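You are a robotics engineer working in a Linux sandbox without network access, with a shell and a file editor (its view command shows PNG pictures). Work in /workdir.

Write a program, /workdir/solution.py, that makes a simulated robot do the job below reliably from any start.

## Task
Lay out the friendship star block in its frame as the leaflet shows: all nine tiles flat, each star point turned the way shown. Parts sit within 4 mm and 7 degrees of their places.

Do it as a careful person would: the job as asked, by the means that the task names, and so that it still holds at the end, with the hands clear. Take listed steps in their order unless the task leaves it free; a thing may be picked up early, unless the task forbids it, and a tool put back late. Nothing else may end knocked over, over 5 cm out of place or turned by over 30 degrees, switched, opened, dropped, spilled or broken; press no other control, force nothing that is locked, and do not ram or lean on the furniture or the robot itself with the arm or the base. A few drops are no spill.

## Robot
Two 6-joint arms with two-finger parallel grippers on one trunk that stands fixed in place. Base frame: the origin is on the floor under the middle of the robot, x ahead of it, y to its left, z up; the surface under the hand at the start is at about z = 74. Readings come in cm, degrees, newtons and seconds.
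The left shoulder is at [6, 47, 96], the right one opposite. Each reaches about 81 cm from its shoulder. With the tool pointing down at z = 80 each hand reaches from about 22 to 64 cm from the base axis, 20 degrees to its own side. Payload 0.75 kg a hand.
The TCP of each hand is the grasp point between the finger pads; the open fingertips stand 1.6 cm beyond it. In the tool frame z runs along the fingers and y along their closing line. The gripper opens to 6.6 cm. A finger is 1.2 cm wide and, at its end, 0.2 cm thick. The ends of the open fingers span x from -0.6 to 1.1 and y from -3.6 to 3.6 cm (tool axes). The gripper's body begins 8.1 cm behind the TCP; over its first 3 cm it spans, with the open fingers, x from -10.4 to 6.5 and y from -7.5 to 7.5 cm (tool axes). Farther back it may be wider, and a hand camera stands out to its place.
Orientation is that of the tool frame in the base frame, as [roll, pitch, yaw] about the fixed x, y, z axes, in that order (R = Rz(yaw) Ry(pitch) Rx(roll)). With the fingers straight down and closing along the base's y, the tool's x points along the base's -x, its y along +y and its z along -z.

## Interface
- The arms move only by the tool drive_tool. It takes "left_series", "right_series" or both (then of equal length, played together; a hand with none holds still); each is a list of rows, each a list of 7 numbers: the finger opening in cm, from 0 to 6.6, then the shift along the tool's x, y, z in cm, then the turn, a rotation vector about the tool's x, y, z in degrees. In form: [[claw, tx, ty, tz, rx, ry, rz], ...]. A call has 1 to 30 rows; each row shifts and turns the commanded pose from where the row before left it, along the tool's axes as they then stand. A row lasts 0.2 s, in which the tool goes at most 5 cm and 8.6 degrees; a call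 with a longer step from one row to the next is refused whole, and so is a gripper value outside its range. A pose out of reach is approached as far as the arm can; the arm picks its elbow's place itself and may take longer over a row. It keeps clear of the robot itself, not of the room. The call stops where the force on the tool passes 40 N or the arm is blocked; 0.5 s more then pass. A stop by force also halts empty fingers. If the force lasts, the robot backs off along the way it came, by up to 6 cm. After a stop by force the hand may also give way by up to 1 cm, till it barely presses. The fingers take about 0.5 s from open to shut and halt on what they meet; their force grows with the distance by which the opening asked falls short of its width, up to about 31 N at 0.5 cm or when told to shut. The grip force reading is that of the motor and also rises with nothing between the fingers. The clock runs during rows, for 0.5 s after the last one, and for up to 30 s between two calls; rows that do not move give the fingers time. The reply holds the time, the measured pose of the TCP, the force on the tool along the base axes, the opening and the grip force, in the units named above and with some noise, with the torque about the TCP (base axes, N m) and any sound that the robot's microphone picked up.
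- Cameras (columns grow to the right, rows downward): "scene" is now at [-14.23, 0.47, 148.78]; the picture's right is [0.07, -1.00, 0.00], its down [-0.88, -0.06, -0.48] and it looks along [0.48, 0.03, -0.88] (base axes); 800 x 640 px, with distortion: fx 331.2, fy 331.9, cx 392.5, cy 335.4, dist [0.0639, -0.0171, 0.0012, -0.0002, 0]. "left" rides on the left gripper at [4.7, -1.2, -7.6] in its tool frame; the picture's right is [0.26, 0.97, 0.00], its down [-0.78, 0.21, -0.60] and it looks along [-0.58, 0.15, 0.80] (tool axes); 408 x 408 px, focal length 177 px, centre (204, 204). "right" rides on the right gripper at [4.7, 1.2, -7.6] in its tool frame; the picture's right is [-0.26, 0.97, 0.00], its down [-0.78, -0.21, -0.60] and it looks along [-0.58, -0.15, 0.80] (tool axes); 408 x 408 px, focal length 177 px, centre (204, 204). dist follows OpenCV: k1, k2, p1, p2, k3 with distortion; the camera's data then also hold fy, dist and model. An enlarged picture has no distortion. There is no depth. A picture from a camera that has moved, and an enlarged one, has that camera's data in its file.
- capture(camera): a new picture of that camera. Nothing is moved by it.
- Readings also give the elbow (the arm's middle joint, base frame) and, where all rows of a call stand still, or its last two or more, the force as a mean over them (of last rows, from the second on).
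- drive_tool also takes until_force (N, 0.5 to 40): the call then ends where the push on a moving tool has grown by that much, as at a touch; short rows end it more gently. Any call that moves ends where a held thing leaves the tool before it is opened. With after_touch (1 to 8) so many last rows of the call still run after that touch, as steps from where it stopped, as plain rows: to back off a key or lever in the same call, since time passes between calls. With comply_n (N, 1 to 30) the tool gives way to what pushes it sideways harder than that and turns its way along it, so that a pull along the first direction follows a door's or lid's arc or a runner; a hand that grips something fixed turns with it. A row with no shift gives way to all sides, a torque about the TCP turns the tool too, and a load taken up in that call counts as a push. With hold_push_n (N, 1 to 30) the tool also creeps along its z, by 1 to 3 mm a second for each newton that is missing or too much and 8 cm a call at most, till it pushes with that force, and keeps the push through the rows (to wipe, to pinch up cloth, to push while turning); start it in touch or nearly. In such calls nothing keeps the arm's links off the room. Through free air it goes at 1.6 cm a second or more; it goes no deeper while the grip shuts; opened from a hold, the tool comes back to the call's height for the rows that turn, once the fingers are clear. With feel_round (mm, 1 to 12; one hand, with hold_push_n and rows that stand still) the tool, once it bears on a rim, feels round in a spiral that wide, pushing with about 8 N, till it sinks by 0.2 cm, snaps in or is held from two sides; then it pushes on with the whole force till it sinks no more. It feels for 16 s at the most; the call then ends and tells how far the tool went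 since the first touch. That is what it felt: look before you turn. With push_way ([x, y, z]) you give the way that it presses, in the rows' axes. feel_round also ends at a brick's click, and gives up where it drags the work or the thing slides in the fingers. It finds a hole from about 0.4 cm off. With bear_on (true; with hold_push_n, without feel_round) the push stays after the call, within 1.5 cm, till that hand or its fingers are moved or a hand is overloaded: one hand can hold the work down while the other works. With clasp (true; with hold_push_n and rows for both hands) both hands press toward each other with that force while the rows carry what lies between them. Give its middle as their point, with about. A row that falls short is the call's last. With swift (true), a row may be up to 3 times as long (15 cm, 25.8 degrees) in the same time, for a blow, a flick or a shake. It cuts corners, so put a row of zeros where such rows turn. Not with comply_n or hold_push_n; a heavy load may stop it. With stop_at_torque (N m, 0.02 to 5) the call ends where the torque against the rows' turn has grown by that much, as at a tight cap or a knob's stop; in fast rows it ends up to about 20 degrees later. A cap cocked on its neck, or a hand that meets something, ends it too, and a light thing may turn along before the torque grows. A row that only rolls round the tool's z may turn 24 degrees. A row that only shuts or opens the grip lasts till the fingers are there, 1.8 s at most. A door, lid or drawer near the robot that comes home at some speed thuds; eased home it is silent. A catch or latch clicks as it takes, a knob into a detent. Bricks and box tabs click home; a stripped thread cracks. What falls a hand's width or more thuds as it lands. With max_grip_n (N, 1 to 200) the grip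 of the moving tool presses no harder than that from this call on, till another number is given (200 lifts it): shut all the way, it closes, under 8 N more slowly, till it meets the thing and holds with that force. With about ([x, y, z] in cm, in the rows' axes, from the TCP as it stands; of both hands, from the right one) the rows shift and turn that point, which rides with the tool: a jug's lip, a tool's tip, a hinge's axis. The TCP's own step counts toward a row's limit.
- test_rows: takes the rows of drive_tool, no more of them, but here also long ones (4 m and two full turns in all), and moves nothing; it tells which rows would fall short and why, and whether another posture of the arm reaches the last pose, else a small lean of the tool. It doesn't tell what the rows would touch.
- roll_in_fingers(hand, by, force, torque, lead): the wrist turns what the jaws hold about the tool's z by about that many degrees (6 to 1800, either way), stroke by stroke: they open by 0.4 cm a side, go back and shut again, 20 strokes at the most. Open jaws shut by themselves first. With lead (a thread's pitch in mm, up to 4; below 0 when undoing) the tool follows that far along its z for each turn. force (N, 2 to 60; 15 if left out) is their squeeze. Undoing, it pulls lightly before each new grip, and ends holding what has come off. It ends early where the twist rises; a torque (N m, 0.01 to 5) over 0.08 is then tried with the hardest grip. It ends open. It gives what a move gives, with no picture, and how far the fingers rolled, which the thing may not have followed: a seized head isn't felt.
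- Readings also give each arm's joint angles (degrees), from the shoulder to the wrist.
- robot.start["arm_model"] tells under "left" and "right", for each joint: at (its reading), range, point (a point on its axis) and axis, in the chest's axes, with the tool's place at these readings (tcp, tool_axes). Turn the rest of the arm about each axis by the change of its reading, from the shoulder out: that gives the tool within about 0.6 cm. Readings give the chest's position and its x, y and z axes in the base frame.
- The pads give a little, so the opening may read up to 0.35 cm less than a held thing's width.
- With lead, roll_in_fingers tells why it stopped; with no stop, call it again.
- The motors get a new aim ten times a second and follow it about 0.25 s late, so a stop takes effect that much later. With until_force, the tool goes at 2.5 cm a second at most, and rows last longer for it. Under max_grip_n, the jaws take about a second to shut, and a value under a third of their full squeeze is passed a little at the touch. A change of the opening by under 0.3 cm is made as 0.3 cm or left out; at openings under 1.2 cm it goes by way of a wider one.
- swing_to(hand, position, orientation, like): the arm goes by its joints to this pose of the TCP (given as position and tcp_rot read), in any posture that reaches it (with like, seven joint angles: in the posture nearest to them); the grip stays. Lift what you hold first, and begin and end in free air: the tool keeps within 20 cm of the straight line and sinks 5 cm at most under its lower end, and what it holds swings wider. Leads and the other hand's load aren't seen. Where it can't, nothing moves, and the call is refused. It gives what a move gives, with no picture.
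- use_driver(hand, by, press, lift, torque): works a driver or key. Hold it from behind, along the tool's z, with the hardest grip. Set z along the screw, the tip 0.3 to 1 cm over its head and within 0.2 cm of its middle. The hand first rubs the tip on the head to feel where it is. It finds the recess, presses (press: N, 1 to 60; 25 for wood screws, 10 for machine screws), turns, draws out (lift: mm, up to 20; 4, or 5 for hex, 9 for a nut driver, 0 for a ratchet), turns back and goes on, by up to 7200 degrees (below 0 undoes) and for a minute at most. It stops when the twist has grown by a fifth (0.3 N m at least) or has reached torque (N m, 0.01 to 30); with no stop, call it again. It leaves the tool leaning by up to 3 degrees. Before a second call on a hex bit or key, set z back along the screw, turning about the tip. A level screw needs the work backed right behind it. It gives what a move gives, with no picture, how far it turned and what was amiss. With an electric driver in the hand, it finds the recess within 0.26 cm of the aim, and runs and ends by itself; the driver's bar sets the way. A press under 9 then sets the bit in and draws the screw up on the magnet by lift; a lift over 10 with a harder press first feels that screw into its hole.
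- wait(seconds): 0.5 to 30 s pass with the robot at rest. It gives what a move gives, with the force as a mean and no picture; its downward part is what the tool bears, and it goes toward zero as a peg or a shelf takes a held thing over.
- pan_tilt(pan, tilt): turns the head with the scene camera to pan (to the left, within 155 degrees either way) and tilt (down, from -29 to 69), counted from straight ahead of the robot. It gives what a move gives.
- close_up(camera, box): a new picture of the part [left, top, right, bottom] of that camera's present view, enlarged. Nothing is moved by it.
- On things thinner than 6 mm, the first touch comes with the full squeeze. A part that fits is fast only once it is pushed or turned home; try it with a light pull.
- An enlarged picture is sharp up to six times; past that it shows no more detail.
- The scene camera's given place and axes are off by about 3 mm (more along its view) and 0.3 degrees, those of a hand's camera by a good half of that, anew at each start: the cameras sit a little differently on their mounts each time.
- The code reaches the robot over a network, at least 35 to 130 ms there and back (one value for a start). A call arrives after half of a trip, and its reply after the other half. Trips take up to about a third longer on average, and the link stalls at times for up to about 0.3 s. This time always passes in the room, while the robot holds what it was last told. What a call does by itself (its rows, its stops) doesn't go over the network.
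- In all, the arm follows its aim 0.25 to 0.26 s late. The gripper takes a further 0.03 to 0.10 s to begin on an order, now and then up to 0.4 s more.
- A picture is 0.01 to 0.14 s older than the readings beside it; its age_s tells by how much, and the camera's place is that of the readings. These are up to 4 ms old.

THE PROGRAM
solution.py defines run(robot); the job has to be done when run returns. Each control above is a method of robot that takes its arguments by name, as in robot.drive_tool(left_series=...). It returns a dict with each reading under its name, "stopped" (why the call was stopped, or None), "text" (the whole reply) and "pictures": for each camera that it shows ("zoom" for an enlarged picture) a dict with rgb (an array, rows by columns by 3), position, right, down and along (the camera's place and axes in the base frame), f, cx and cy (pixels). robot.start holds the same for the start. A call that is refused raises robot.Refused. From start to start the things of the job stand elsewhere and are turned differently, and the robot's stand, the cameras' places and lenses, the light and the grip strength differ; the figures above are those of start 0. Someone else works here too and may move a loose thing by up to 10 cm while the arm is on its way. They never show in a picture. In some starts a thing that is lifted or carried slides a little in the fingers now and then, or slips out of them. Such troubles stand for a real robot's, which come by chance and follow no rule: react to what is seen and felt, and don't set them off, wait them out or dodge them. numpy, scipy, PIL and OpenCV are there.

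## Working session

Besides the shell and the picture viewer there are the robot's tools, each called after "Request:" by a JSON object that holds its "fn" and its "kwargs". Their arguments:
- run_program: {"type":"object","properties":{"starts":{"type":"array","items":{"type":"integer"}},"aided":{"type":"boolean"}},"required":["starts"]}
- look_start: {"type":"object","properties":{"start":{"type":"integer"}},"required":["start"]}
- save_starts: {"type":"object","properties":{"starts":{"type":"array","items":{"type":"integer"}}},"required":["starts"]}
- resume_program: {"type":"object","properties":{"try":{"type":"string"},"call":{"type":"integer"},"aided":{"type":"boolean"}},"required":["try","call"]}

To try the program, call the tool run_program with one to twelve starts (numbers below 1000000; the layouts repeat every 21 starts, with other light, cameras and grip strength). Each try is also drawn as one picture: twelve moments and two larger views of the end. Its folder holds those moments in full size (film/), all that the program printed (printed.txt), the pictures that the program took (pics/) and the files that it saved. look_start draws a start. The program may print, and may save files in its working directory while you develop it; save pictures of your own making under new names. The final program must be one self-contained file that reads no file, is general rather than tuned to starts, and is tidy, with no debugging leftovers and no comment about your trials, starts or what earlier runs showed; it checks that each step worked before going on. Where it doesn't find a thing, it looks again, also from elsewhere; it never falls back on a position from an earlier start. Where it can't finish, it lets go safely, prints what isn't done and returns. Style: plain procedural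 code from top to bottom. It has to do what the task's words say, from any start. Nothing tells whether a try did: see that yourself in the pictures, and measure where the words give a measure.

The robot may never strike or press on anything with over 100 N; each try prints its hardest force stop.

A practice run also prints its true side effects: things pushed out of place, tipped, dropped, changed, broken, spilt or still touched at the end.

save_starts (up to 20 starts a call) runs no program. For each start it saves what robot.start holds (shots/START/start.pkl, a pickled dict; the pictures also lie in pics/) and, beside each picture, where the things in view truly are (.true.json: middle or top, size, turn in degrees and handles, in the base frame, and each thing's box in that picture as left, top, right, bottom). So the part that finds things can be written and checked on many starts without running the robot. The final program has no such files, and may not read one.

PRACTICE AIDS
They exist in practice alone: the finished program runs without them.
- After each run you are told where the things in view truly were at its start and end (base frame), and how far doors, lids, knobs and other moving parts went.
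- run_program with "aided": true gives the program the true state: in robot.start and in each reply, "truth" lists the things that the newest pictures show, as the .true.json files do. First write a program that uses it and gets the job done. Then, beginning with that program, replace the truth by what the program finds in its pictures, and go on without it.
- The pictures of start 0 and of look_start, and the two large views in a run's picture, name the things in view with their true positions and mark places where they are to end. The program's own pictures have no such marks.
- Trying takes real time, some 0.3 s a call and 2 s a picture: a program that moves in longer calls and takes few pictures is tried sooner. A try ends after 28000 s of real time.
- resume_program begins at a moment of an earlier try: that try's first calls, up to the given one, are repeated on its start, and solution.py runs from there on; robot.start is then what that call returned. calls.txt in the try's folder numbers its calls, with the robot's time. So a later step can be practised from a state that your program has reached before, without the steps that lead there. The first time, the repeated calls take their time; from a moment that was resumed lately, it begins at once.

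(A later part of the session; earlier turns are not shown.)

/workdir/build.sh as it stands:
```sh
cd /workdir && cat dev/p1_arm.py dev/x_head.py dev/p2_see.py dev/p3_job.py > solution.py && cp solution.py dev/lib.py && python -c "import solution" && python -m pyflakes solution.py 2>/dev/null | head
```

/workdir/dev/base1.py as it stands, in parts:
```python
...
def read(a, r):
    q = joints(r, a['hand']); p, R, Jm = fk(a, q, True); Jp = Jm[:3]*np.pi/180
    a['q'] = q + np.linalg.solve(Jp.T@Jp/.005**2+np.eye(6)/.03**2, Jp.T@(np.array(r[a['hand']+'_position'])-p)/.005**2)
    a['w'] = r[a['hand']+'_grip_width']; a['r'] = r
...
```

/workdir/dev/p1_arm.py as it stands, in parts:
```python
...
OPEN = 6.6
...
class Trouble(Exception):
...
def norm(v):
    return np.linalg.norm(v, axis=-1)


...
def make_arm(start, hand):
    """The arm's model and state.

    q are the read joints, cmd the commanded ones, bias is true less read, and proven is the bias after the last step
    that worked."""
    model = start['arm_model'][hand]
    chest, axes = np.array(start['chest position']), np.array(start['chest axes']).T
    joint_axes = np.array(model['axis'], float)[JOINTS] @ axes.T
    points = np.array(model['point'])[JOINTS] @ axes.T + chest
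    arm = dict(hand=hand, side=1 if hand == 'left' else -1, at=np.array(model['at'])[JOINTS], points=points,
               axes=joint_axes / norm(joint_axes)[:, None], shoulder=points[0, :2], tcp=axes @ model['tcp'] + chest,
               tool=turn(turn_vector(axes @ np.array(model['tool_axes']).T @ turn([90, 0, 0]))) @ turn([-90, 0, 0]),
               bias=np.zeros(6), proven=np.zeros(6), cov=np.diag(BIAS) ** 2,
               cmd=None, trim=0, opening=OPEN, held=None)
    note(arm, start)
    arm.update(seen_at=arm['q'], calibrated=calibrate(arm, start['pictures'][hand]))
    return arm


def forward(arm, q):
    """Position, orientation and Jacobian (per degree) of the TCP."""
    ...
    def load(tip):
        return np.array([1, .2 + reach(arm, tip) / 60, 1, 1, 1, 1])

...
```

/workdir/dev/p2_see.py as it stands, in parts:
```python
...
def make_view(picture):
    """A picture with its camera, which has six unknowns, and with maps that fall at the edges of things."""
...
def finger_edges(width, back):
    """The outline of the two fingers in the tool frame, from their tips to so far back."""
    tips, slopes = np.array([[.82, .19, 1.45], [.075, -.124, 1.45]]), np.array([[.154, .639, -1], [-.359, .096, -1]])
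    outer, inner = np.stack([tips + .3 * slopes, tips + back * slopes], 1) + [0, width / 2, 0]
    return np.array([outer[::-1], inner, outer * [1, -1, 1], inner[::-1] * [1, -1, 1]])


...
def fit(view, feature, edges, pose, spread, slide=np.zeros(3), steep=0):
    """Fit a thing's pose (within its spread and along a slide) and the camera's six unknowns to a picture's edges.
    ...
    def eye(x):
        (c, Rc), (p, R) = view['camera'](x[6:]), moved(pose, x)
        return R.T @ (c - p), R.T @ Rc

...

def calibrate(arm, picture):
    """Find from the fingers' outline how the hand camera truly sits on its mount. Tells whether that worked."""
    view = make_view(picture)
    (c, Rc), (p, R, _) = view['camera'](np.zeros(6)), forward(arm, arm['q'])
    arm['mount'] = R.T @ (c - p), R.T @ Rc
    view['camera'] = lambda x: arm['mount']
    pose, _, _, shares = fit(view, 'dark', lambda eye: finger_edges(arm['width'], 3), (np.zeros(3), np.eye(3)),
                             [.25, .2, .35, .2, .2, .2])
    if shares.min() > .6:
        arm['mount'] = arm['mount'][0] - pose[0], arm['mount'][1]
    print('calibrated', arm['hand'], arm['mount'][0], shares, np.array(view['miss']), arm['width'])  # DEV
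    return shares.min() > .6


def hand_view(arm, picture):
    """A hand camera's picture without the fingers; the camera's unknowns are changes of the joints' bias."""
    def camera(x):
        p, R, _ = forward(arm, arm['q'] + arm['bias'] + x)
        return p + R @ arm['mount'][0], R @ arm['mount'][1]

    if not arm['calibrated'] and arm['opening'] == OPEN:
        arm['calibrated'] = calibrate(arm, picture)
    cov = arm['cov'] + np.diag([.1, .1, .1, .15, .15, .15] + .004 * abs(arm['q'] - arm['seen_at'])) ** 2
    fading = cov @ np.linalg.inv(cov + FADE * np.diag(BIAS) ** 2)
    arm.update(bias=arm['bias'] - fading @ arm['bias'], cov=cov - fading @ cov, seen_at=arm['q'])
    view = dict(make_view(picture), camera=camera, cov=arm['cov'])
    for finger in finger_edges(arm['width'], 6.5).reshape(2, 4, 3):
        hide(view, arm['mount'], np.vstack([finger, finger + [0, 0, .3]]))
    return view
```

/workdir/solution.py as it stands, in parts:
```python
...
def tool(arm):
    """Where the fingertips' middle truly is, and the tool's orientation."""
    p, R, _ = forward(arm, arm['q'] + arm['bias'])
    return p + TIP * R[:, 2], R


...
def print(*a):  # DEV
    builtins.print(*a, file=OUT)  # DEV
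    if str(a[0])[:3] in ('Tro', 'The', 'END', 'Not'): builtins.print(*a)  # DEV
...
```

```bash
cd /workdir && python - <<'EOF'
import re
s = open('dev/p2_see.py').read()
a = s.index('def calibrate(arm, picture):'); b = s.index('def hand_view')
s = s[:a] + '''def calibrate(arm, picture):
    """Find from the open fingers' outline how the hand camera truly sits on its mount; the surest fit so far counts."""
    view = make_view(picture)
    (c, Rc), (p, R, _) = view['camera'](np.zeros(6)), forward(arm, arm['q'])
    given = R.T @ (c - p), R.T @ Rc
    view['camera'] = lambda x: given
    (off, _), _, _, shares = fit(view, 'dark', lambda eye: finger_edges(arm['width'], 3), (np.zeros(3), np.eye(3)),
                                 [.25, .2, .35, .2, .2, .2])
    arm['mounts'] += [(.45, given), (shares.min() - off @ off / 2, (given[0] - off, given[1]))]
    arm['mount'] = max(arm['mounts'], key=lambda option: option[0])[1]
    if len(arm['mounts']) < 7 or norm(given[0] - off - arm['mount'][0]) > .15: print('   calibrated', arm['hand'], arm['mount'][0], given[0] - off, shares)  # DEV


''' + s[b:]
s = s.replace("""    if not arm['calibrated'] and arm['opening'] == OPEN:
        arm['calibrated'] = calibrate(arm, picture)
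""", """    if arm['opening'] == OPEN:
        calibrate(arm, picture)
""")
open('dev/p2_see.py', 'w').write(s)
s = open('dev/p1_arm.py').read()
s = s.replace("cmd=None, trim=0, opening=OPEN, held=None)", "cmd=None, trim=0, opening=OPEN, held=None, mounts=[])")
s = s.replace("""    arm.update(seen_at=arm['q'], calibrated=calibrate(arm, start['pictures'][hand]))
""", """    arm['seen_at'] = arm['q']
    calibrate(arm, start['pictures'][hand])
""")
open('dev/p1_arm.py', 'w').write(s)
EOF
sh build.sh; grep -n "calibrated" solution.py dev/margins.py | cut -c1-160
cat > dev/t52.py <<'EOF'
import pickle, numpy as np
np.set_printoptions(precision=2, suppress=True, linewidth=200)
out = pickle.load(open('tmp/cal.pkl', 'rb'))
good, bad, worst = [], [], []
for run, res in out:
    for h, r in res.items():
        P = np.array([x[0] for x in r]); med = np.median(P[1:], 0)
        q = np.array([x[1].min() - np.sum((x[0] - x[4][0]) ** 2) / 2 for x in r]); err = np.linalg.norm(P - med, axis=1)
        good += list(q[err < .15]); bad += [(a, e) for a, e in zip(q, err) if e >= .15]
        best, e, es = .45, np.linalg.norm(r[0][4][0] - med), []
        for k in range(len(r)):
            if q[k] > best: best, e = q[k], err[k]
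            if k: es.append(e)
        worst.append(max(es))
print('good', np.percentile(good, [5, 25, 50, 75]), 'bad', np.array(sorted(bad)[::-1][:6]).T, 'worst used', np.sort(worst)[::-1][:5])
EOF
python dev/t52.py
```

```text
solution.py:550:    if len(arm['mounts']) < 7 or norm(given[0] - off - arm['mount'][0]) > .15: print('   calibrated', arm['hand'], arm['mount'][0], given[0] - o
dev/margins.py:5:    cal=[min(float(x) for x in re.search(r'\] \[([^\]]+)\]',l).group(1).split()) for l in L if l.startswith('calibrated')]
good [0.34 0.67 0.85 0.93] bad [[0.44 0.37 0.37 0.3  0.25 0.15]
 [0.75 0.89 0.85 0.28 0.25 0.63]] worst used [0.08 0.06 0.06 0.05 0.05]
```

Request:
{"fn": "run_program", "kwargs": {"starts": [5007,6000,6001,6002,6003,6004,6005,6006,6007,6008,6009,6010]}}

```text
start 5007: the program ran to its end; ended at 585 s after 390 calls; force stops 0; side effects: none; picture: runs/029_start5007/film.png
truly, at the start (base frame, cm): block frame middle [43.3, -1.6, 74.8], turned -178.0 degrees; corner tile middle [53.1, 25.2, 74.8], turned 78.0 degrees; star point tile middle [33.1, -20.8, 74.8], turned -157.0 degrees; corner tile middle [67.1, -29.1, 74.8], turned 180.0 degrees; star point tile middle [70.5, 23.0, 74.8], turned -56.0 degrees; centre tile middle [60.1, 10.4, 74.8], turned -108.0 degrees; star point tile middle [44.2, -34.3, 74.8], turned 91.0 degrees; corner tile middle [58.2, -18.6, 74.8], turned -152.0 degrees; star point tile middle [36.5, 19.1, 74.8], turned -109.0 degrees; corner tile middle [61.7, -1.0, 74.8], turned -139.0 degrees
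truly, at the end (base frame, cm): block frame middle [40.7, -2.2, 74.8], turned -177.0 degrees; corner tile middle [35.4, 2.5, 75.6], turned 3.0 degrees; star point tile middle [41.1, -7.4, 75.6], turned -177.0 degrees; corner tile middle [46.2, -7.2, 75.6], turned -177.0 degrees; star point tile middle [35.7, -2.6, 75.6], turned 93.0 degrees; centre tile middle [40.8, -2.3, 75.6], turned -177.0 degrees; star point tile middle [45.9, -2.1, 75.6], turned -87.0 degrees; corner tile middle [36.0, -7.7, 75.6], turned -177.0 degrees; star point tile middle [40.5, 2.7, 75.6], turned 3.0 degrees; corner tile middle [45.6, 3.0, 75.6], turned -177.0 degrees
The block is laid: all nine tiles lie flat in the frame as the leaflet shows.
END laid 9

start 6000: the program ran to its end; ended at 701 s after 468 calls; force stops 0; side effects: none; picture: runs/029_start6000/film.png
truly, at the start (base frame, cm): block frame middle [60.7, -4.6, 74.8], turned 91.0 degrees; corner tile middle [67.5, 12.3, 74.8], turned 103.0 degrees; star point tile middle [44.5, -18.5, 74.8], turned -1.0 degrees; corner tile middle [50.9, -33.1, 74.8], turned 61.0 degrees; star point tile middle [51.2, 24.1, 74.8], turned -43.0 degrees; centre tile middle [35.3, -6.1, 74.8], turned 74.0 degrees; star point tile middle [29.5, -34.7, 74.8], turned 78.0 degrees; corner tile middle [61.0, -26.7, 74.8], turned -20.0 degrees; star point tile middle [44.0, 34.5, 74.8], turned 76.0 degrees; corner tile middle [64.5, 25.3, 74.8], turned 120.0 degrees
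truly, at the end (base frame, cm): block frame middle [60.2, -3.6, 74.8], turned 94.0 degrees; corner tile middle [55.4, -9.2, 75.6], turned 4.0 degrees; star point tile middle [65.2, -3.4, 75.6], turned -86.0 degrees; corner tile middle [64.8, 1.7, 75.6], turned -86.0 degrees; star point tile middle [59.7, 1.3, 75.6], turned 4.0 degrees; centre tile middle [60.2, -3.7, 75.6], turned 4.0 degrees; star point tile middle [60.5, -8.8, 75.6], turned -176.0 degrees; corner tile middle [65.5, -8.5, 75.6], turned 4.0 degrees; star point tile middle [55.1, -4.1, 75.6], turned 94.0 degrees; corner tile middle [54.6, 1.0, 75.6], turned 4.0 degrees
Trouble: the hand does not come down where it should
Trouble: the hand does not come down where it should
Trouble: a move was stopped: stopped in row 15 (right hand): the held thing left the tool; the commanded pose is now the measured one
Trouble: a move was stopped: stopped in row 2 (left hand): the held thing left the tool; the commanded pose is now the measured one
The block is laid: all nine tiles lie flat in the frame as the leaflet shows.
END laid 9

start 6001: the program ran to its end; ended at 563 s after 374 calls; force stops 0; side effects: none; picture: runs/029_start6001/film.png
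truly, at the start (base frame, cm): block frame middle [50.7, -4.5, 74.8], turned -13.0 degrees; corner tile middle [59.7, 25.8, 74.8], turned 168.0 degrees; star point tile middle [36.7, -27.7, 74.8], turned -157.0 degrees; corner tile middle [52.9, -26.8, 74.8], turned -90.0 degrees; star point tile middle [40.9, 14.7, 74.8], turned -159.0 degrees; centre tile middle [49.9, 20.1, 74.8], turned -43.0 degrees; star point tile middle [62.4, -24.9, 74.8], turned 87.0 degrees; corner tile middle [45.6, -36.8, 74.8], turned -40.0 degrees; star point tile middle [51.1, 33.7, 74.8], turned -78.0 degrees; corner tile middle [71.1, 24.6, 74.8], turned -71.0 degrees
truly, at the end (base frame, cm): block frame middle [50.0, -3.8, 74.8], turned -11.0 degrees; corner tile middle [44.0, -7.9, 75.6], turned 79.0 degrees; star point tile middle [49.0, -8.9, 75.6], turned 169.0 degrees; corner tile middle [54.0, -10.0, 75.6], turned -101.0 degrees; star point tile middle [50.9, 1.1, 75.6], turned -11.0 degrees; centre tile middle [50.0, -4.0, 75.6], turned 169.0 degrees; star point tile middle [55.0, -5.0, 75.6], turned -101.0 degrees; corner tile middle [55.9, 0.0, 75.6], turned -101.0 degrees; star point tile middle [45.0, -3.0, 75.6], turned 79.0 degrees; corner tile middle [45.9, 2.0, 75.6], turned 169.0 degrees
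Trouble: a move was stopped: stopped in row 17 (right hand): the held thing left the tool; the commanded pose is now the measured one
The block is laid: all nine tiles lie flat in the frame as the leaflet shows.
END laid 9

start 6002: the program ran to its end; ended at 582 s after 402 calls; force stops 0; side effects: none; picture: runs/029_start6002/film.png
truly, at the start (base frame, cm): block frame middle [57.9, -14.8, 74.8], turned 88.0 degrees; corner tile middle [33.2, 11.2, 74.8], turned 123.0 degrees; star point tile middle [33.2, -29.2, 74.8], turned 33.0 degrees; corner tile middle [56.6, -39.6, 74.8], turned 40.0 degrees; star point tile middle [40.1, -8.9, 74.8], turned -104.0 degrees; centre tile middle [47.0, 26.7, 74.8], turned -16.0 degrees; star point tile middle [43.6, -35.1, 74.8], turned 119.0 degrees; corner tile middle [47.7, -48.3, 74.8], turned 141.0 degrees; star point tile middle [56.1, 15.1, 74.8], turned 59.0 degrees; corner tile middle [67.3, 10.5, 74.8], turned 14.0 degrees
truly, at the end (base frame, cm): block frame middle [57.8, -14.5, 74.8], turned 87.0 degrees; corner tile middle [52.4, -19.5, 75.6], turned 87.0 degrees; star point tile middle [57.9, -9.5, 75.6], turned -2.0 degrees; corner tile middle [62.5, -20.0, 75.6], turned -3.0 degrees; star point tile middle [62.8, -14.9, 75.6], turned -93.0 degrees; centre tile middle [57.8, -14.7, 75.6], turned -93.0 degrees; star point tile middle [57.5, -19.7, 75.6], turned 177.0 degrees; corner tile middle [63.0, -9.7, 75.6], turned 178.0 degrees; star point tile middle [52.7, -14.4, 75.6], turned 87.0 degrees; corner tile middle [52.8, -9.3, 75.6], turned -92.0 degrees
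Trouble: the point is not where it was seen
Trouble: the fingers missed the corner
The block is laid: all nine tiles lie flat in the frame as the leaflet shows.
END laid 9

start 6003: the program ran to its end; ended at 524 s after 361 calls; force stops 0; side effects: none; picture: runs/029_start6003/film.png
truly, at the start (base frame, cm): block frame middle [57.4, -8.2, 74.8], turned -94.0 degrees; corner tile middle [52.8, 13.5, 74.8], turned 135.0 degrees; star point tile middle [46.3, -36.8, 74.8], turned -121.0 degrees; corner tile middle [58.5, -38.9, 74.8], turned -162.0 degrees; star point tile middle [44.0, 16.9, 74.8], turned 41.0 degrees; centre tile middle [39.0, 1.9, 74.8], turned -39.0 degrees; star point tile middle [64.6, -26.6, 74.8], turned -177.0 degrees; corner tile middle [34.3, -12.2, 74.8], turned -12.0 degrees; star point tile middle [46.0, 29.7, 74.8], turned -30.0 degrees; corner tile middle [61.5, 12.5, 74.8], turned -27.0 degrees
truly, at the end (base frame, cm): block frame middle [56.7, -7.4, 74.8], turned -96.0 degrees; corner tile middle [51.1, -12.1, 75.6], turned 84.0 degrees; star point tile middle [56.2, -12.6, 75.6], turned 174.0 degrees; corner tile middle [61.2, -13.1, 75.6], turned 174.0 degrees; star point tile middle [57.1, -2.4, 75.6], turned -6.0 degrees; centre tile middle [56.7, -7.5, 75.6], turned -96.0 degrees; star point tile middle [61.8, -8.0, 75.6], turned -96.0 degrees; corner tile middle [62.2, -2.9, 75.6], turned -96.0 degrees; star point tile middle [51.6, -7.0, 75.6], turned 84.0 degrees; corner tile middle [52.0, -1.9, 75.6], turned -96.0 degrees
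The block is laid: all nine tiles lie flat in the frame as the leaflet shows.
END laid 9

start 6004: the program ran to its end; ended at 525 s after 349 calls; force stops 0; side effects: none; picture: runs/029_start6004/film.png
truly, at the start (base frame, cm): block frame middle [50.3, -13.2, 74.8], turned -91.0 degrees; corner tile middle [33.6, 2.6, 74.8], turned -1.0 degrees; star point tile middle [48.6, -30.5, 74.8], turned 31.0 degrees; corner tile middle [66.9, -44.6, 74.8], turned 80.0 degrees; star point tile middle [44.4, 6.7, 74.8], turned -121.0 degrees; centre tile middle [66.8, 15.9, 74.8], turned -39.0 degrees; star point tile middle [58.8, -34.4, 74.8], turned 62.0 degrees; corner tile middle [45.1, -51.0, 74.8], turned 84.0 degrees; star point tile middle [55.5, 24.4, 74.8], turned 20.0 degrees; corner tile middle [64.2, 7.3, 74.8], turned -121.0 degrees
truly, at the end (base frame, cm): block frame middle [50.7, -12.3, 74.8], turned -91.0 degrees; corner tile middle [55.6, -17.6, 75.6], turned -91.0 degrees; star point tile middle [50.5, -17.5, 75.6], turned 179.0 degrees; corner tile middle [55.8, -7.3, 75.6], turned 90.0 degrees; star point tile middle [50.7, -7.2, 75.6], turned 0.0 degrees; centre tile middle [50.7, -12.4, 75.6], turned 179.0 degrees; star point tile middle [55.7, -12.5, 75.6], turned -91.0 degrees; corner tile middle [45.5, -17.4, 75.6], turned 89.0 degrees; star point tile middle [45.6, -12.3, 75.6], turned 89.0 degrees; corner tile middle [45.6, -7.2, 75.6], turned 179.0 degrees
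The block is laid: all nine tiles lie flat in the frame as the leaflet shows.
END laid 9

start 6005: the program ran to its end; ended at 608 s after 404 calls; force stops 0; side effects: none; picture: runs/029_start6005/film.png
truly, at the start (base frame, cm): block frame middle [56.2, -1.5, 74.8], turned 108.0 degrees; corner tile middle [40.2, 18.9, 74.8], turned -33.0 degrees; star point tile middle [39.5, -19.9, 74.8], turned 55.0 degrees; corner tile middle [50.7, -22.7, 74.8], turned -29.0 degrees; star point tile middle [38.5, 32.0, 74.8], turned 109.0 degrees; centre tile middle [32.8, -8.1, 74.8], turned -14.0 degrees; star point tile middle [55.1, -32.1, 74.8], turned 61.0 degrees; corner tile middle [60.8, -22.9, 74.8], turned -140.0 degrees; star point tile middle [52.2, 24.2, 74.8], turned 68.0 degrees; corner tile middle [63.6, 19.9, 74.8], turned 98.0 degrees
truly, at the end (base frame, cm): block frame middle [55.4, 0.6, 74.8], turned 108.0 degrees; corner tile middle [52.0, -5.9, 75.6], turned -72.0 degrees; star point tile middle [56.8, -4.4, 75.6], turned -162.0 degrees; corner tile middle [61.7, -2.8, 75.6], turned -72.0 degrees; star point tile middle [50.4, -1.1, 75.6], turned 108.0 degrees; centre tile middle [55.3, 0.5, 75.6], turned -72.0 degrees; star point tile middle [60.1, 2.0, 75.6], turned -72.0 degrees; corner tile middle [58.6, 7.0, 75.6], turned -162.0 degrees; star point tile middle [53.7, 5.3, 75.6], turned 18.0 degrees; corner tile middle [48.9, 3.8, 75.6], turned 18.0 degrees
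Trouble: a move was stopped: stopped in row 11 (right hand): the held thing left the tool; the commanded pose is now the measured one
The block is laid: all nine tiles lie flat in the frame as the leaflet shows.
END laid 9

start 6006: the program ran to its end; ended at 636 s after 424 calls; force stops 0; side effects: none; picture: runs/029_start6006/film.png
truly, at the start (base frame, cm): block frame middle [56.2, -2.5, 74.8], turned -88.0 degrees; corner tile middle [58.8, 20.0, 74.8], turned 31.0 degrees; star point tile middle [32.1, -33.2, 74.8], turned -131.0 degrees; corner tile middle [54.4, -22.3, 74.8], turned 53.0 degrees; star point tile middle [33.3, 0.6, 74.8], turned -167.0 degrees; centre tile middle [67.3, 28.6, 74.8], turned -65.0 degrees; star point tile middle [46.4, -31.8, 74.8], turned 19.0 degrees; corner tile middle [38.0, -14.7, 74.8], turned -99.0 degrees; star point tile middle [47.0, 24.8, 74.8], turned -121.0 degrees; corner tile middle [35.2, 32.2, 74.8], turned 87.0 degrees
truly, at the end (base frame, cm): block frame middle [55.6, -1.7, 74.8], turned -87.0 degrees; corner tile middle [50.1, 3.0, 75.6], turned -87.0 degrees; star point tile middle [55.2, 3.3, 75.6], turned 3.0 degrees; corner tile middle [60.8, -6.6, 75.6], turned 3.0 degrees; star point tile middle [60.5, -1.5, 75.6], turned -87.0 degrees; centre tile middle [55.5, -1.8, 75.6], turned -177.0 degrees; star point tile middle [55.7, -6.9, 75.6], turned -177.0 degrees; corner tile middle [60.2, 3.6, 75.6], turned -177.0 degrees; star point tile middle [50.4, -2.1, 75.6], turned 93.0 degrees; corner tile middle [50.6, -7.1, 75.6], turned 3.0 degrees
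Trouble: the hand does not come down where it should
The block is laid: all nine tiles lie flat in the frame as the leaflet shows.
END laid 9

start 6007: the program ran to its end; ended at 520 s after 367 calls; force stops 0; side effects: none; picture: runs/029_start6007/film.png
truly, at the start (base frame, cm): block frame middle [45.8, -5.2, 74.8], turned 78.0 degrees; corner tile middle [65.2, 10.9, 74.8], turned -113.0 degrees; star point tile middle [46.1, -28.6, 74.8], turned 47.0 degrees; corner tile middle [41.3, -37.5, 74.8], turned 74.0 degrees; star point tile middle [70.5, 23.9, 74.8], turned -18.0 degrees; centre tile middle [62.6, -14.3, 74.8], turned 88.0 degrees; star point tile middle [58.0, -29.3, 74.8], turned -106.0 degrees; corner tile middle [60.3, -37.0, 74.8], turned -99.0 degrees; star point tile middle [61.3, 23.1, 74.8], turned 89.0 degrees; corner tile middle [39.3, 28.0, 74.8], turned 97.0 degrees
truly, at the end (base frame, cm): block frame middle [43.3, -4.9, 74.8], turned 78.0 degrees; corner tile middle [37.4, -9.0, 75.6], turned 168.0 degrees; star point tile middle [42.3, -10.0, 75.6], turned 168.0 degrees; corner tile middle [49.4, -1.1, 75.6], turned 79.0 degrees; star point tile middle [38.4, -4.0, 75.6], turned 78.0 degrees; centre tile middle [43.4, -5.0, 75.6], turned 78.0 degrees; star point tile middle [48.3, -6.0, 75.6], turned -102.0 degrees; corner tile middle [47.3, -11.0, 75.6], turned -102.0 degrees; star point tile middle [44.3, 0.0, 75.6], turned -11.0 degrees; corner tile middle [39.2, 1.0, 75.6], turned -12.0 degrees
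The block is laid: all nine tiles lie flat in the frame as the leaflet shows.
END laid 9

start 6008: the program ran to its end; ended at 586 s after 404 calls; force stops 0; side effects: none; picture: runs/029_start6008/film.png
truly, at the start (base frame, cm): block frame middle [46.9, -9.8, 74.8], turned 95.0 degrees; corner tile middle [53.9, 31.2, 74.8], turned 13.0 degrees; star point tile middle [64.1, -11.1, 74.8], turned 154.0 degrees; corner tile middle [60.7, -30.6, 74.8], turned -145.0 degrees; star point tile middle [64.0, 16.4, 74.8], turned 47.0 degrees; centre tile middle [54.8, 7.7, 74.8], turned -82.0 degrees; star point tile middle [48.1, -29.1, 74.8], turned 93.0 degrees; corner tile middle [44.8, -41.6, 74.8], turned 26.0 degrees; star point tile middle [34.9, 18.3, 74.8], turned 14.0 degrees; corner tile middle [44.0, 32.3, 74.8], turned -70.0 degrees
truly, at the end (base frame, cm): block frame middle [47.7, -9.2, 74.8], turned 96.0 degrees; corner tile middle [42.1, -4.8, 75.6], turned -84.0 degrees; star point tile middle [48.2, -14.4, 75.6], turned -174.0 degrees; corner tile middle [53.3, -13.9, 75.6], turned -174.0 degrees; star point tile middle [42.7, -9.8, 75.6], turned 96.0 degrees; centre tile middle [47.7, -9.3, 75.6], turned -174.0 degrees; star point tile middle [52.8, -8.8, 75.6], turned -84.0 degrees; corner tile middle [52.2, -3.7, 75.6], turned 96.0 degrees; star point tile middle [47.2, -4.2, 75.6], turned 7.0 degrees; corner tile middle [43.2, -14.9, 75.6], turned -174.0 degrees
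Trouble: a move was stopped: stopped in row 15 (right hand): the held thing left the tool; the commanded pose is now the measured one
Trouble: a move was stopped: stopped in row 6 (right hand): the held thing left the tool; the commanded pose is now the measured one
Trouble: the fingers missed the point
The block is laid: all nine tiles lie flat in the frame as the leaflet shows.
END laid 9

start 6009: the program ran to its end; ended at 512 s after 339 calls; force stops 0; side effects: none; picture: runs/029_start6009/film.png
truly, at the start (base frame, cm): block frame middle [47.8, -4.5, 74.8], turned -89.0 degrees; corner tile middle [49.0, 14.6, 74.8], turned 80.0 degrees; star point tile middle [37.3, -25.0, 74.8], turned -168.0 degrees; corner tile middle [34.3, -36.0, 74.8], turned -66.0 degrees; star point tile middle [55.5, 23.1, 74.8], turned -4.0 degrees; centre tile middle [28.7, 25.3, 74.8], turned 99.0 degrees; star point tile middle [52.9, -34.0, 74.8], turned -1.0 degrees; corner tile middle [60.7, -28.0, 74.8], turned 48.0 degrees; star point tile middle [39.4, 21.6, 74.8], turned 0.0 degrees; corner tile middle [65.1, 27.9, 74.8], turned -19.0 degrees
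truly, at the end (base frame, cm): block frame middle [48.0, -3.7, 74.8], turned -88.0 degrees; corner tile middle [43.1, -9.1, 75.6], turned 2.0 degrees; star point tile middle [48.1, -8.9, 75.6], turned -178.0 degrees; corner tile middle [52.8, 1.5, 75.6], turned -87.0 degrees; star point tile middle [42.9, -4.0, 75.6], turned 92.0 degrees; centre tile middle [48.0, -3.8, 75.6], turned 2.0 degrees; star point tile middle [53.1, -3.7, 75.6], turned -88.0 degrees; corner tile middle [53.2, -8.7, 75.6], turned 2.0 degrees; star point tile middle [47.7, 1.3, 75.6], turned 3.0 degrees; corner tile middle [42.6, 1.1, 75.6], turned -88.0 degrees
The block is laid: all nine tiles lie flat in the frame as the leaflet shows.
END laid 9

start 6010: the program ran to its end; ended at 404 s after 340 calls; force stops 1, the hardest at 51 N; side effects: none; picture: runs/029_start6010/film.png
truly, at the start (base frame, cm): block frame middle [55.8, -2.2, 74.8], turned 177.0 degrees; corner tile middle [48.6, 14.9, 74.8], turned 169.0 degrees; star point tile middle [37.8, -24.5, 74.8], turned -165.0 degrees; corner tile middle [54.5, -22.0, 74.8], turned -176.0 degrees; star point tile middle [57.9, 27.4, 74.8], turned 99.0 degrees; centre tile middle [60.9, 15.6, 74.8], turned 97.0 degrees; star point tile middle [60.3, -43.3, 74.8], turned 123.0 degrees; corner tile middle [55.4, -31.5, 74.8], turned -121.0 degrees; star point tile middle [36.9, 27.3, 74.8], turned -167.0 degrees; corner tile middle [44.9, 26.1, 74.8], turned 5.0 degrees
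truly, at the end (base frame, cm): block frame middle [43.4, -14.8, 74.8], turned 179.0 degrees; corner tile middle [48.6, 14.9, 74.8], turned 169.0 degrees; star point tile middle [37.4, -33.2, 74.8], turned -176.0 degrees; corner tile middle [47.6, -38.6, 75.8], turned 167.0 degrees; star point tile middle [57.9, 27.4, 74.8], turned 99.0 degrees; centre tile middle [60.9, 15.6, 74.8], turned 97.0 degrees; star point tile middle [60.3, -43.3, 74.8], turned 123.0 degrees; corner tile middle [49.5, -34.9, 74.8], turned -121.0 degrees; star point tile middle [36.9, 27.3, 74.8], turned -167.0 degrees; corner tile middle [44.9, 26.1, 74.8], turned 5.0 degrees
Trouble: a move was stopped: stopped in row 1 (right hand): the force on the tool passed its limit at 51 N (the readings are from after the stop); the commanded pose is now the measured one
Trouble: the frame and nine tiles are not all seen
Trouble: the frame and nine tiles are not all seen
Trouble: the frame and nine tiles are not all seen
Trouble: the frame and nine tiles are not all seen
Trouble: the frame and nine tiles are not all seen
Trouble: the frame and nine tiles are not all seen
Trouble: the frame and nine tiles are not all seen
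Trouble: the frame and nine tiles are not all seen
Trouble: the frame and nine tiles are not all seen
Trouble: the frame and nine tiles are not all seen
Trouble: the frame and nine tiles are not all seen
Trouble: the frame and nine tiles are not all seen
Trouble: the frame and nine tiles are not all seen
Trouble: the frame and nine tiles are not all seen
Trouble: the frame and nine tiles are not all seen
Trouble: the frame and nine tiles are not all seen
Trouble: the frame and nine tiles are not all seen
Trouble: the frame and nine tiles are not all seen
Trouble: the frame and nine tiles are not all seen
Trouble: the frame and nine tiles are not all seen
Not done: 9 of the nine tiles are not in their places.
END laid 0
```

```bash
cd /workdir && grep -v "   see .* False" runs/029_start6010/log.txt | cut -c1-220 | sed -n 1,75p; ls runs/029_start6010/pics | grep png | sed -n 1,30p | tr '\n' ' '
```

```text
   calibrated left [ 4.51 -1.23 -7.37] [ 4.51 -1.23 -7.37] [1. 1. 1. 1.]
   calibrated right [ 4.67  1.22 -7.43] [ 4.67  1.22 -7.43] [1.   0.94 1.   0.94]
star {1: np.float64(0.9601575888967211), -1: np.float64(0.8582854028207786)}
survey [0. 0.] [55.43 -2.49] -2.9 9 
shift right point [ 37.39 -24.99  75.6 ] to [ 37.  -33.   75.6] cost 0.1 True
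   calibrated right [ 4.66  1.22 -7.44] [ 4.66  1.22 -7.44] [1. 1. 1. 1.]
   see point 0 True [1. 1. 1. 1.] [ 0.13  0.3  -0.  ] 0.5 change [-0.07 -0.18 -0.02  0.75  1.05  1.31]
   see point -4 True [0.94 1.   1.   1.  ] [ 0.08  0.51 -0.  ] 1.2 change [-0.16 -0.16 -0.    1.51  0.83 -1.02]
   see point 4 True [0.94 0.94 1.   1.  ] [ 0.22  0.08 -0.  ] -0.2 change [ 0.03 -0.14 -0.01 -0.13  1.1   3.42]
   see point 8 True [0.94 0.89 1.   0.89] [ 0.34 -0.1  -0.  ] -0.9 change [ 0.12 -0.1   0.01 -0.99  1.01  5.68]
   bias True [-0.07 -0.18 -0.02  0.75  1.05  1.31] [0.41 0.32 0.51 1.6  1.4  1.68]
   lower 0 [0.02 0.12 0.22] trim -0.03
      sank [0.04 0.13 0.01]
   grip 4.97 [ 0.11  0.2  -0.01]
   route [ 37.97 -24.47] [] [ 37. -33.]
survey [0.06 0.15] [55.49 -2.34] -2.9 9 
shift right corner [ 54.11 -22.22  75.6 ] to [ 47.  -38.   75.6] cost 0.1 True
   calibrated right [ 4.66  1.22 -7.44] [ 4.7   1.22 -7.51] [0.89 1.   1.   1.  ]
   see corner 0 True [1. 1. 1. 1.] [-0.13  0.07  0.  ] 0.1 change [-0.03  0.02  0.    0.12  0.36  0.04]
   bias True [-0.1  -0.14 -0.02  0.86  1.36  1.3 ] [0.39 0.29 0.53 1.29 1.1  1.35]
   lower 0 [-0.01 -0.08  0.1 ] trim 0.01
   grip 4.97 [0.14 0.05 0.09]
   route [ 54.32 -22.03] [array([ 50., -27.])] [ 47. -38.]
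Trouble: a move was stopped: stopped in row 1 (right hand): the force on the tool passed its limit at 51 N (the readings are from after the stop); the commanded pose is now the measured one
survey [-0.    0.18] [55.42 -2.31] -2.9 9 co a -5.71 -37.44 y-20.6 t9.1 s0.77 1.00
survey [-0.    0.18] [55.32 -2.22] -2.9 9 co a -6.17 -37.22 y-9.8 t18.3 s0.77 1.00
stray [ 47.25 -39.08  76.17] [('corner', '0.88', array([ 46.56, -38.29,  77.22])), ('corner', '0.80', array([ 46.81, -38.48,  76.9 ]))]
stray [ 48.97 -35.02  75.6 ] [('corner', '0.85', array([ 47.82, -39.15,  75.67])), ('corner', '0.84', array([ 48.13, -39.26,  75.34]))]
stray [ 55.04 -31.7   75.6 ] [('corner', '0.71', array([ 49.98, -34.71,  74.85])), ('corner', '0.66', array([ 50.43, -35.25,  74.13]))]
stray [ 59.94 -43.58  75.6 ] [('corner', '0.53', array([ 56.48, -40.57,  77.99])), ('corner', '0.46', array([ 56.19, -41.66,  78.81]))]
settled corner askew [ 47.18 -38.68  76.45] [ 17.82 -10.59   0.  ] -11.2 score 0.88
pull [55.32 -2.22 74.  ] [ 43. -15.  74.] [-9.19 -2.75  0.92]
   see frame 0 True [0.36 1.   0.94 1.   0.89 1.   0.48 1.  ] [-0.12  0.88  0.  ] -0.5 change [-0.2   0.04  0.04  2.63 -0.82 -0.67]
   see frame -4 True [0.36 1.   0.94 1.   0.89 1.   0.48 1.  ] [-0.08  0.93  0.  ] 0.3 change [-0.31  0.04  0.05  2.64 -0.79 -1.57]
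   see frame 4 True [0.36 1.   0.94 1.   0.89 1.   0.48 1.  ] [-0.16  0.83  0.  ] -1.3 change [-0.09  0.04  0.03  2.61 -0.84  0.23]
   see frame -8 True [0.36 1.   0.9  1.   0.89 1.   0.48 1.  ] [-0.04  0.96  0.  ] 1.0 change [-0.42  0.04  0.06  2.61 -0.77 -2.48]
   see frame 8 True [0.36 1.   0.94 1.   0.89 1.   0.46 1.  ] [-0.2   0.77  0.  ] -2.0 change [ 0.03  0.05  0.02  2.6  -0.86  1.14]
   see frame -12 True [0.36 1.   0.92 1.   0.89 1.   0.48 1.  ] [-0.    1.01  0.  ] 1.8 change [-0.54  0.04  0.06  2.61 -0.75 -3.38]
   see frame 12 True [0.36 1.   0.94 1.   0.89 1.   0.46 1.  ] [-0.24  0.72  0.  ] -2.8 change [ 0.14  0.05  0.01  2.58 -0.88  2.04]
   bias True [-0.26 -0.12  0.02  3.3   0.11  0.49] [0.39 0.27 0.52 0.17 0.46 1.13]
   lower 0 [-0.12 -0.25 -0.12] trim -0.07
   grip 2.81 [-0.06 -0.21 -0.13]
survey [-0.06  0.62] [ 42.93 -14.44] -1.2 9 co a 4.76 -24.10 y-11.6 t18.3 s0.77 1.00
survey [-0.06  0.62] [ 42.93 -14.44] -1.2 9 co a 4.75 -24.09 y-11.5 t18.3 s0.77 1.00
survey [-0.06  0.62] [ 43.12 -14.57] -1.2 9 co a 5.22 -24.35 y-23.0 t8.7 s0.74 1.00
survey [-0.06  0.62] [ 42.97 -14.53] -1.2 9 co a 4.87 -24.23 y-13.0 t18.0 s0.76 1.00
Trouble: the frame and nine tiles are not all seen
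survey [-0.06  0.62] [ 42.97 -14.53] -1.2 9 co a 4.86 -24.21 y-12.9 t18.0 s0.76 1.00
survey [-0.06  0.62] [ 42.94 -14.45] -1.2 9 co a 4.68 -24.06 y-11.6 t18.3 s0.77 1.00
survey [-0.06  0.62] [ 43.12 -14.57] -1.2 9 co a 5.28 -24.43 y-22.8 t8.8 s0.75 1.00
survey [-0.06  0.62] [ 42.97 -14.54] -1.2 9 co a 5.07 -24.27 y-22.8 t8.3 s0.79 1.00
Trouble: the frame and nine tiles are not all seen
survey [-0.06  0.62] [ 42.97 -14.54] -1.2 9 co a 5.09 -24.28 y-22.8 t8.3 s0.78 1.00
survey [-0.06  0.62] [ 42.94 -14.42] -1.2 9 co a 5.15 -24.42 y-22.8 t8.5 s0.77 1.00
survey [-0.06  0.62] [ 43.11 -14.57] -1.2 9 co a 5.24 -24.36 y-22.9 t8.8 s0.73 1.00
survey [-0.06  0.62] [ 42.98 -14.54] -1.2 9 co a 5.00 -24.24 y-22.6 t8.6 s0.78 1.00
Trouble: the frame and nine tiles are not all seen
survey [-0.06  0.62] [ 43.01 -14.52] -1.2 9 co a 4.90 -24.27 y-22.6 t8.6 s0.77 1.00
survey [-0.06  0.62] [ 42.95 -14.42] -1.2 9 co a 4.66 -24.10 y-11.7 t18.4 s0.76 1.00
survey [-0.06  0.62] [ 43.16 -14.56] -1.2 9 co a 5.25 -24.39 y-22.9 t8.8 s0.74 1.00
survey [-0.06  0.62] [ 42.98 -14.54] -1.2 9 co a 5.00 -24.23 y-22.8 t8.3 s0.78 1.00
Trouble: the frame and nine tiles are not all seen
survey [-0.06  0.62] [ 43.01 -14.53] -1.2 9 co a 4.92 -24.28 y-22.8 t8.3 s0.78 1.00
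survey [-0.06  0.62] [ 42.94 -14.42] -1.2 9 co a 4.67 -24.07 y-11.6 t18.4 s0.77 1.00
survey [-0.06  0.62] [ 43.12 -14.57] -1.2 9 co a 5.24 -24.36 y-22.5 t9.2 s0.74 1.00
survey [-0.06  0.62] [ 43.01 -14.52] -1.2 9 co a 5.23 -24.47 y-22.6 t8.9 s0.77 1.00
Trouble: the frame and nine tiles are not all seen
survey [-0.06  0.62] [ 43.01 -14.52] -1.2 9 co a 5.23 -24.47 y-22.6 t9.0 s0.77 1.00
survey [-0.06  0.62] [ 42.94 -14.43] -1.2 9 co a 5.19 -24.38 y-22.8 t8.6 s0.77 1.00
survey [-0.06  0.62] [ 43.11 -14.57] -1.2 9 co a 5.25 -24.36 y-23.0 t8.9 s0.74 1.00
survey [-0.06  0.62] [ 43.01 -14.51] -1.2 9 co a 4.91 -24.21 y-22.8 t8.2 s0.78 1.00
Trouble: the frame and nine tiles are not all seen
survey [-0.06  0.62] [ 43.01 -14.51] -1.2 9 co a 4.88 -24.19 y-23.0 t8.0 s0.77 1.00
survey [-0.06  0.62] [ 42.94 -14.42] -1.2 9 co a 4.69 -24.11 y-11.6 t18.3 s0.77 1.00
survey [-0.06  0.62] [ 43.15 -14.56] -1.2 9 co a 5.24 -24.38 y-22.8 t9.1 s0.74 1.00
000_left.png 000_right.png 000_scene.png 005_scene.png 006_zoom.png 007_zoom.png 008_zoom.png 011_right.png 026_zoom.png 027_zoom.png 030_right.png 049_zoom.png 050_zoom.png 053_scene.png 054_zoom.png 055_zoom.png 056_zoom.png 057_zoom.png 059_zoom.png 060_zoom.png 064_right.png 077_zoom.png 078_zoom.png 080_scene.png 081_zoom.png 082_zoom.png 084_scene.png 085_zoom.png 086_zoom.png 088_scene.png 
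```

View /workdir/runs/029_start6010/film.png

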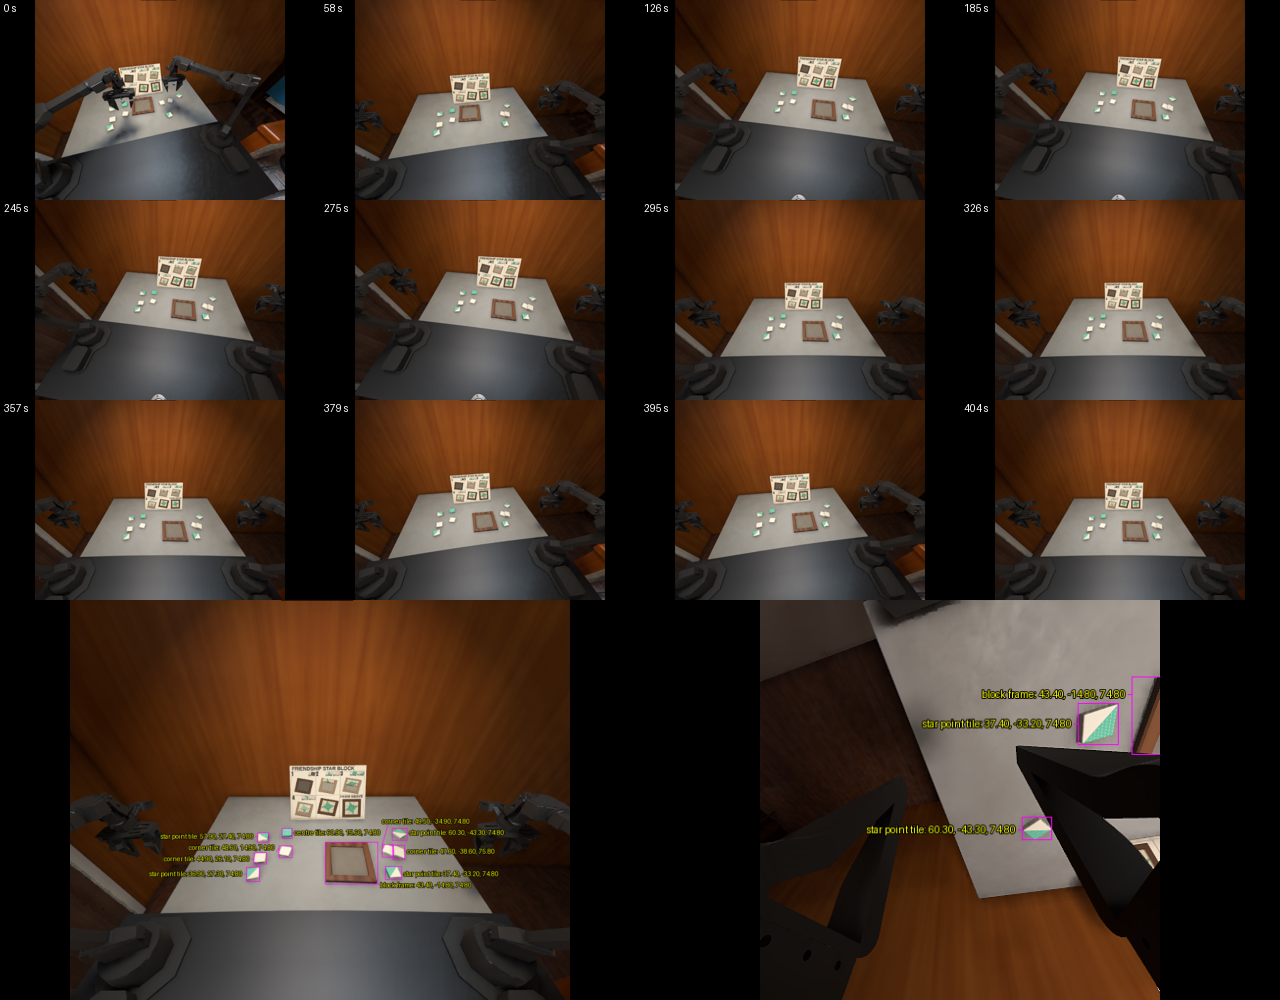

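```bash
cd /workdir && sed -n 36,52p runs/029_start6010/calls.txt && cat > dev/t53.py <<'EOF'
import sys, pickle, glob, numpy as np
sys.path.insert(0, '/workdir')
import solution as S
np.set_printoptions(precision=2, suppress=True, linewidth=200)
def ends(run):
    LOG = pickle.load(open(run + '/log.pkl', 'rb'))
    arms, res = {}, []
    for i, e in enumerate(LOG):
        if e[0] == 'look': arms[e[1]['hand']] = e[1]
        if e[0] == 'move' and e[1] in arms and e[7] == .8:
            arm = arms[e[1]]
            z = lambda q: S.tool(dict(arm, q=q))[0][2]
            prev = LOG[i - 1]
            if prev[0] == 'move' and prev[7] == 3:
                res.append((z(e[2]) - z(e[3]), z(e[6]) - z(e[3]), z(prev[6]) - z(prev[3])))
    return np.array(res)
print(ends('runs/029_start6010'))
A = np.vstack([ends(r) for r in sorted(glob.glob('runs/02[459]_*')) if '6010' not in r])
print(len(A), 'drop', np.percentile(A[:, 0], [0, 50, 100]), 'end miss', np.percentile(A[:, 1], [0, 1, 5, 50, 95, 99, 100]), 'miss before', np.percentile(A[:, 2], [0, 5, 50, 95, 100]))
EOF
python dev/t53.py; python - <<'EOF'
import cv2, numpy as np
a = cv2.imread('/workdir/runs/029_start6010/pics/054_zoom.png'); b = cv2.imread('/workdir/runs/029_start6010/pics/056_zoom.png')
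print(a.shape, b.shape)
cv2.imwrite('/workdir/v.png', np.hstack([a, b]))
EOF
```

```text
36 49.4 s drive_tool
37 50.2 s drive_tool
38 52.6 s drive_tool
39 53.5 s swing_to
40 53.6 s close_up
41 54.2 s close_up
42 57.4 s pan_tilt
43 57.5 s capture
44 57.7 s close_up
45 58.3 s close_up
46 60.4 s close_up
47 65.4 s close_up
48 70.3 s close_up
49 74.9 s close_up
50 83.6 s drive_tool
51 83.7 s capture
52 85.3 s drive_tool
[[ 4.24  0.3   0.14]
 [ 4.08  1.47 -0.02]]
300 drop [3.64 4.1  4.68] end miss [-0.18 -0.11 -0.05  0.16  0.49  0.75  4.32] miss before [-0.46 -0.19  0.    0.23  0.58]
(640, 800, 3) (640, 800, 3)
```

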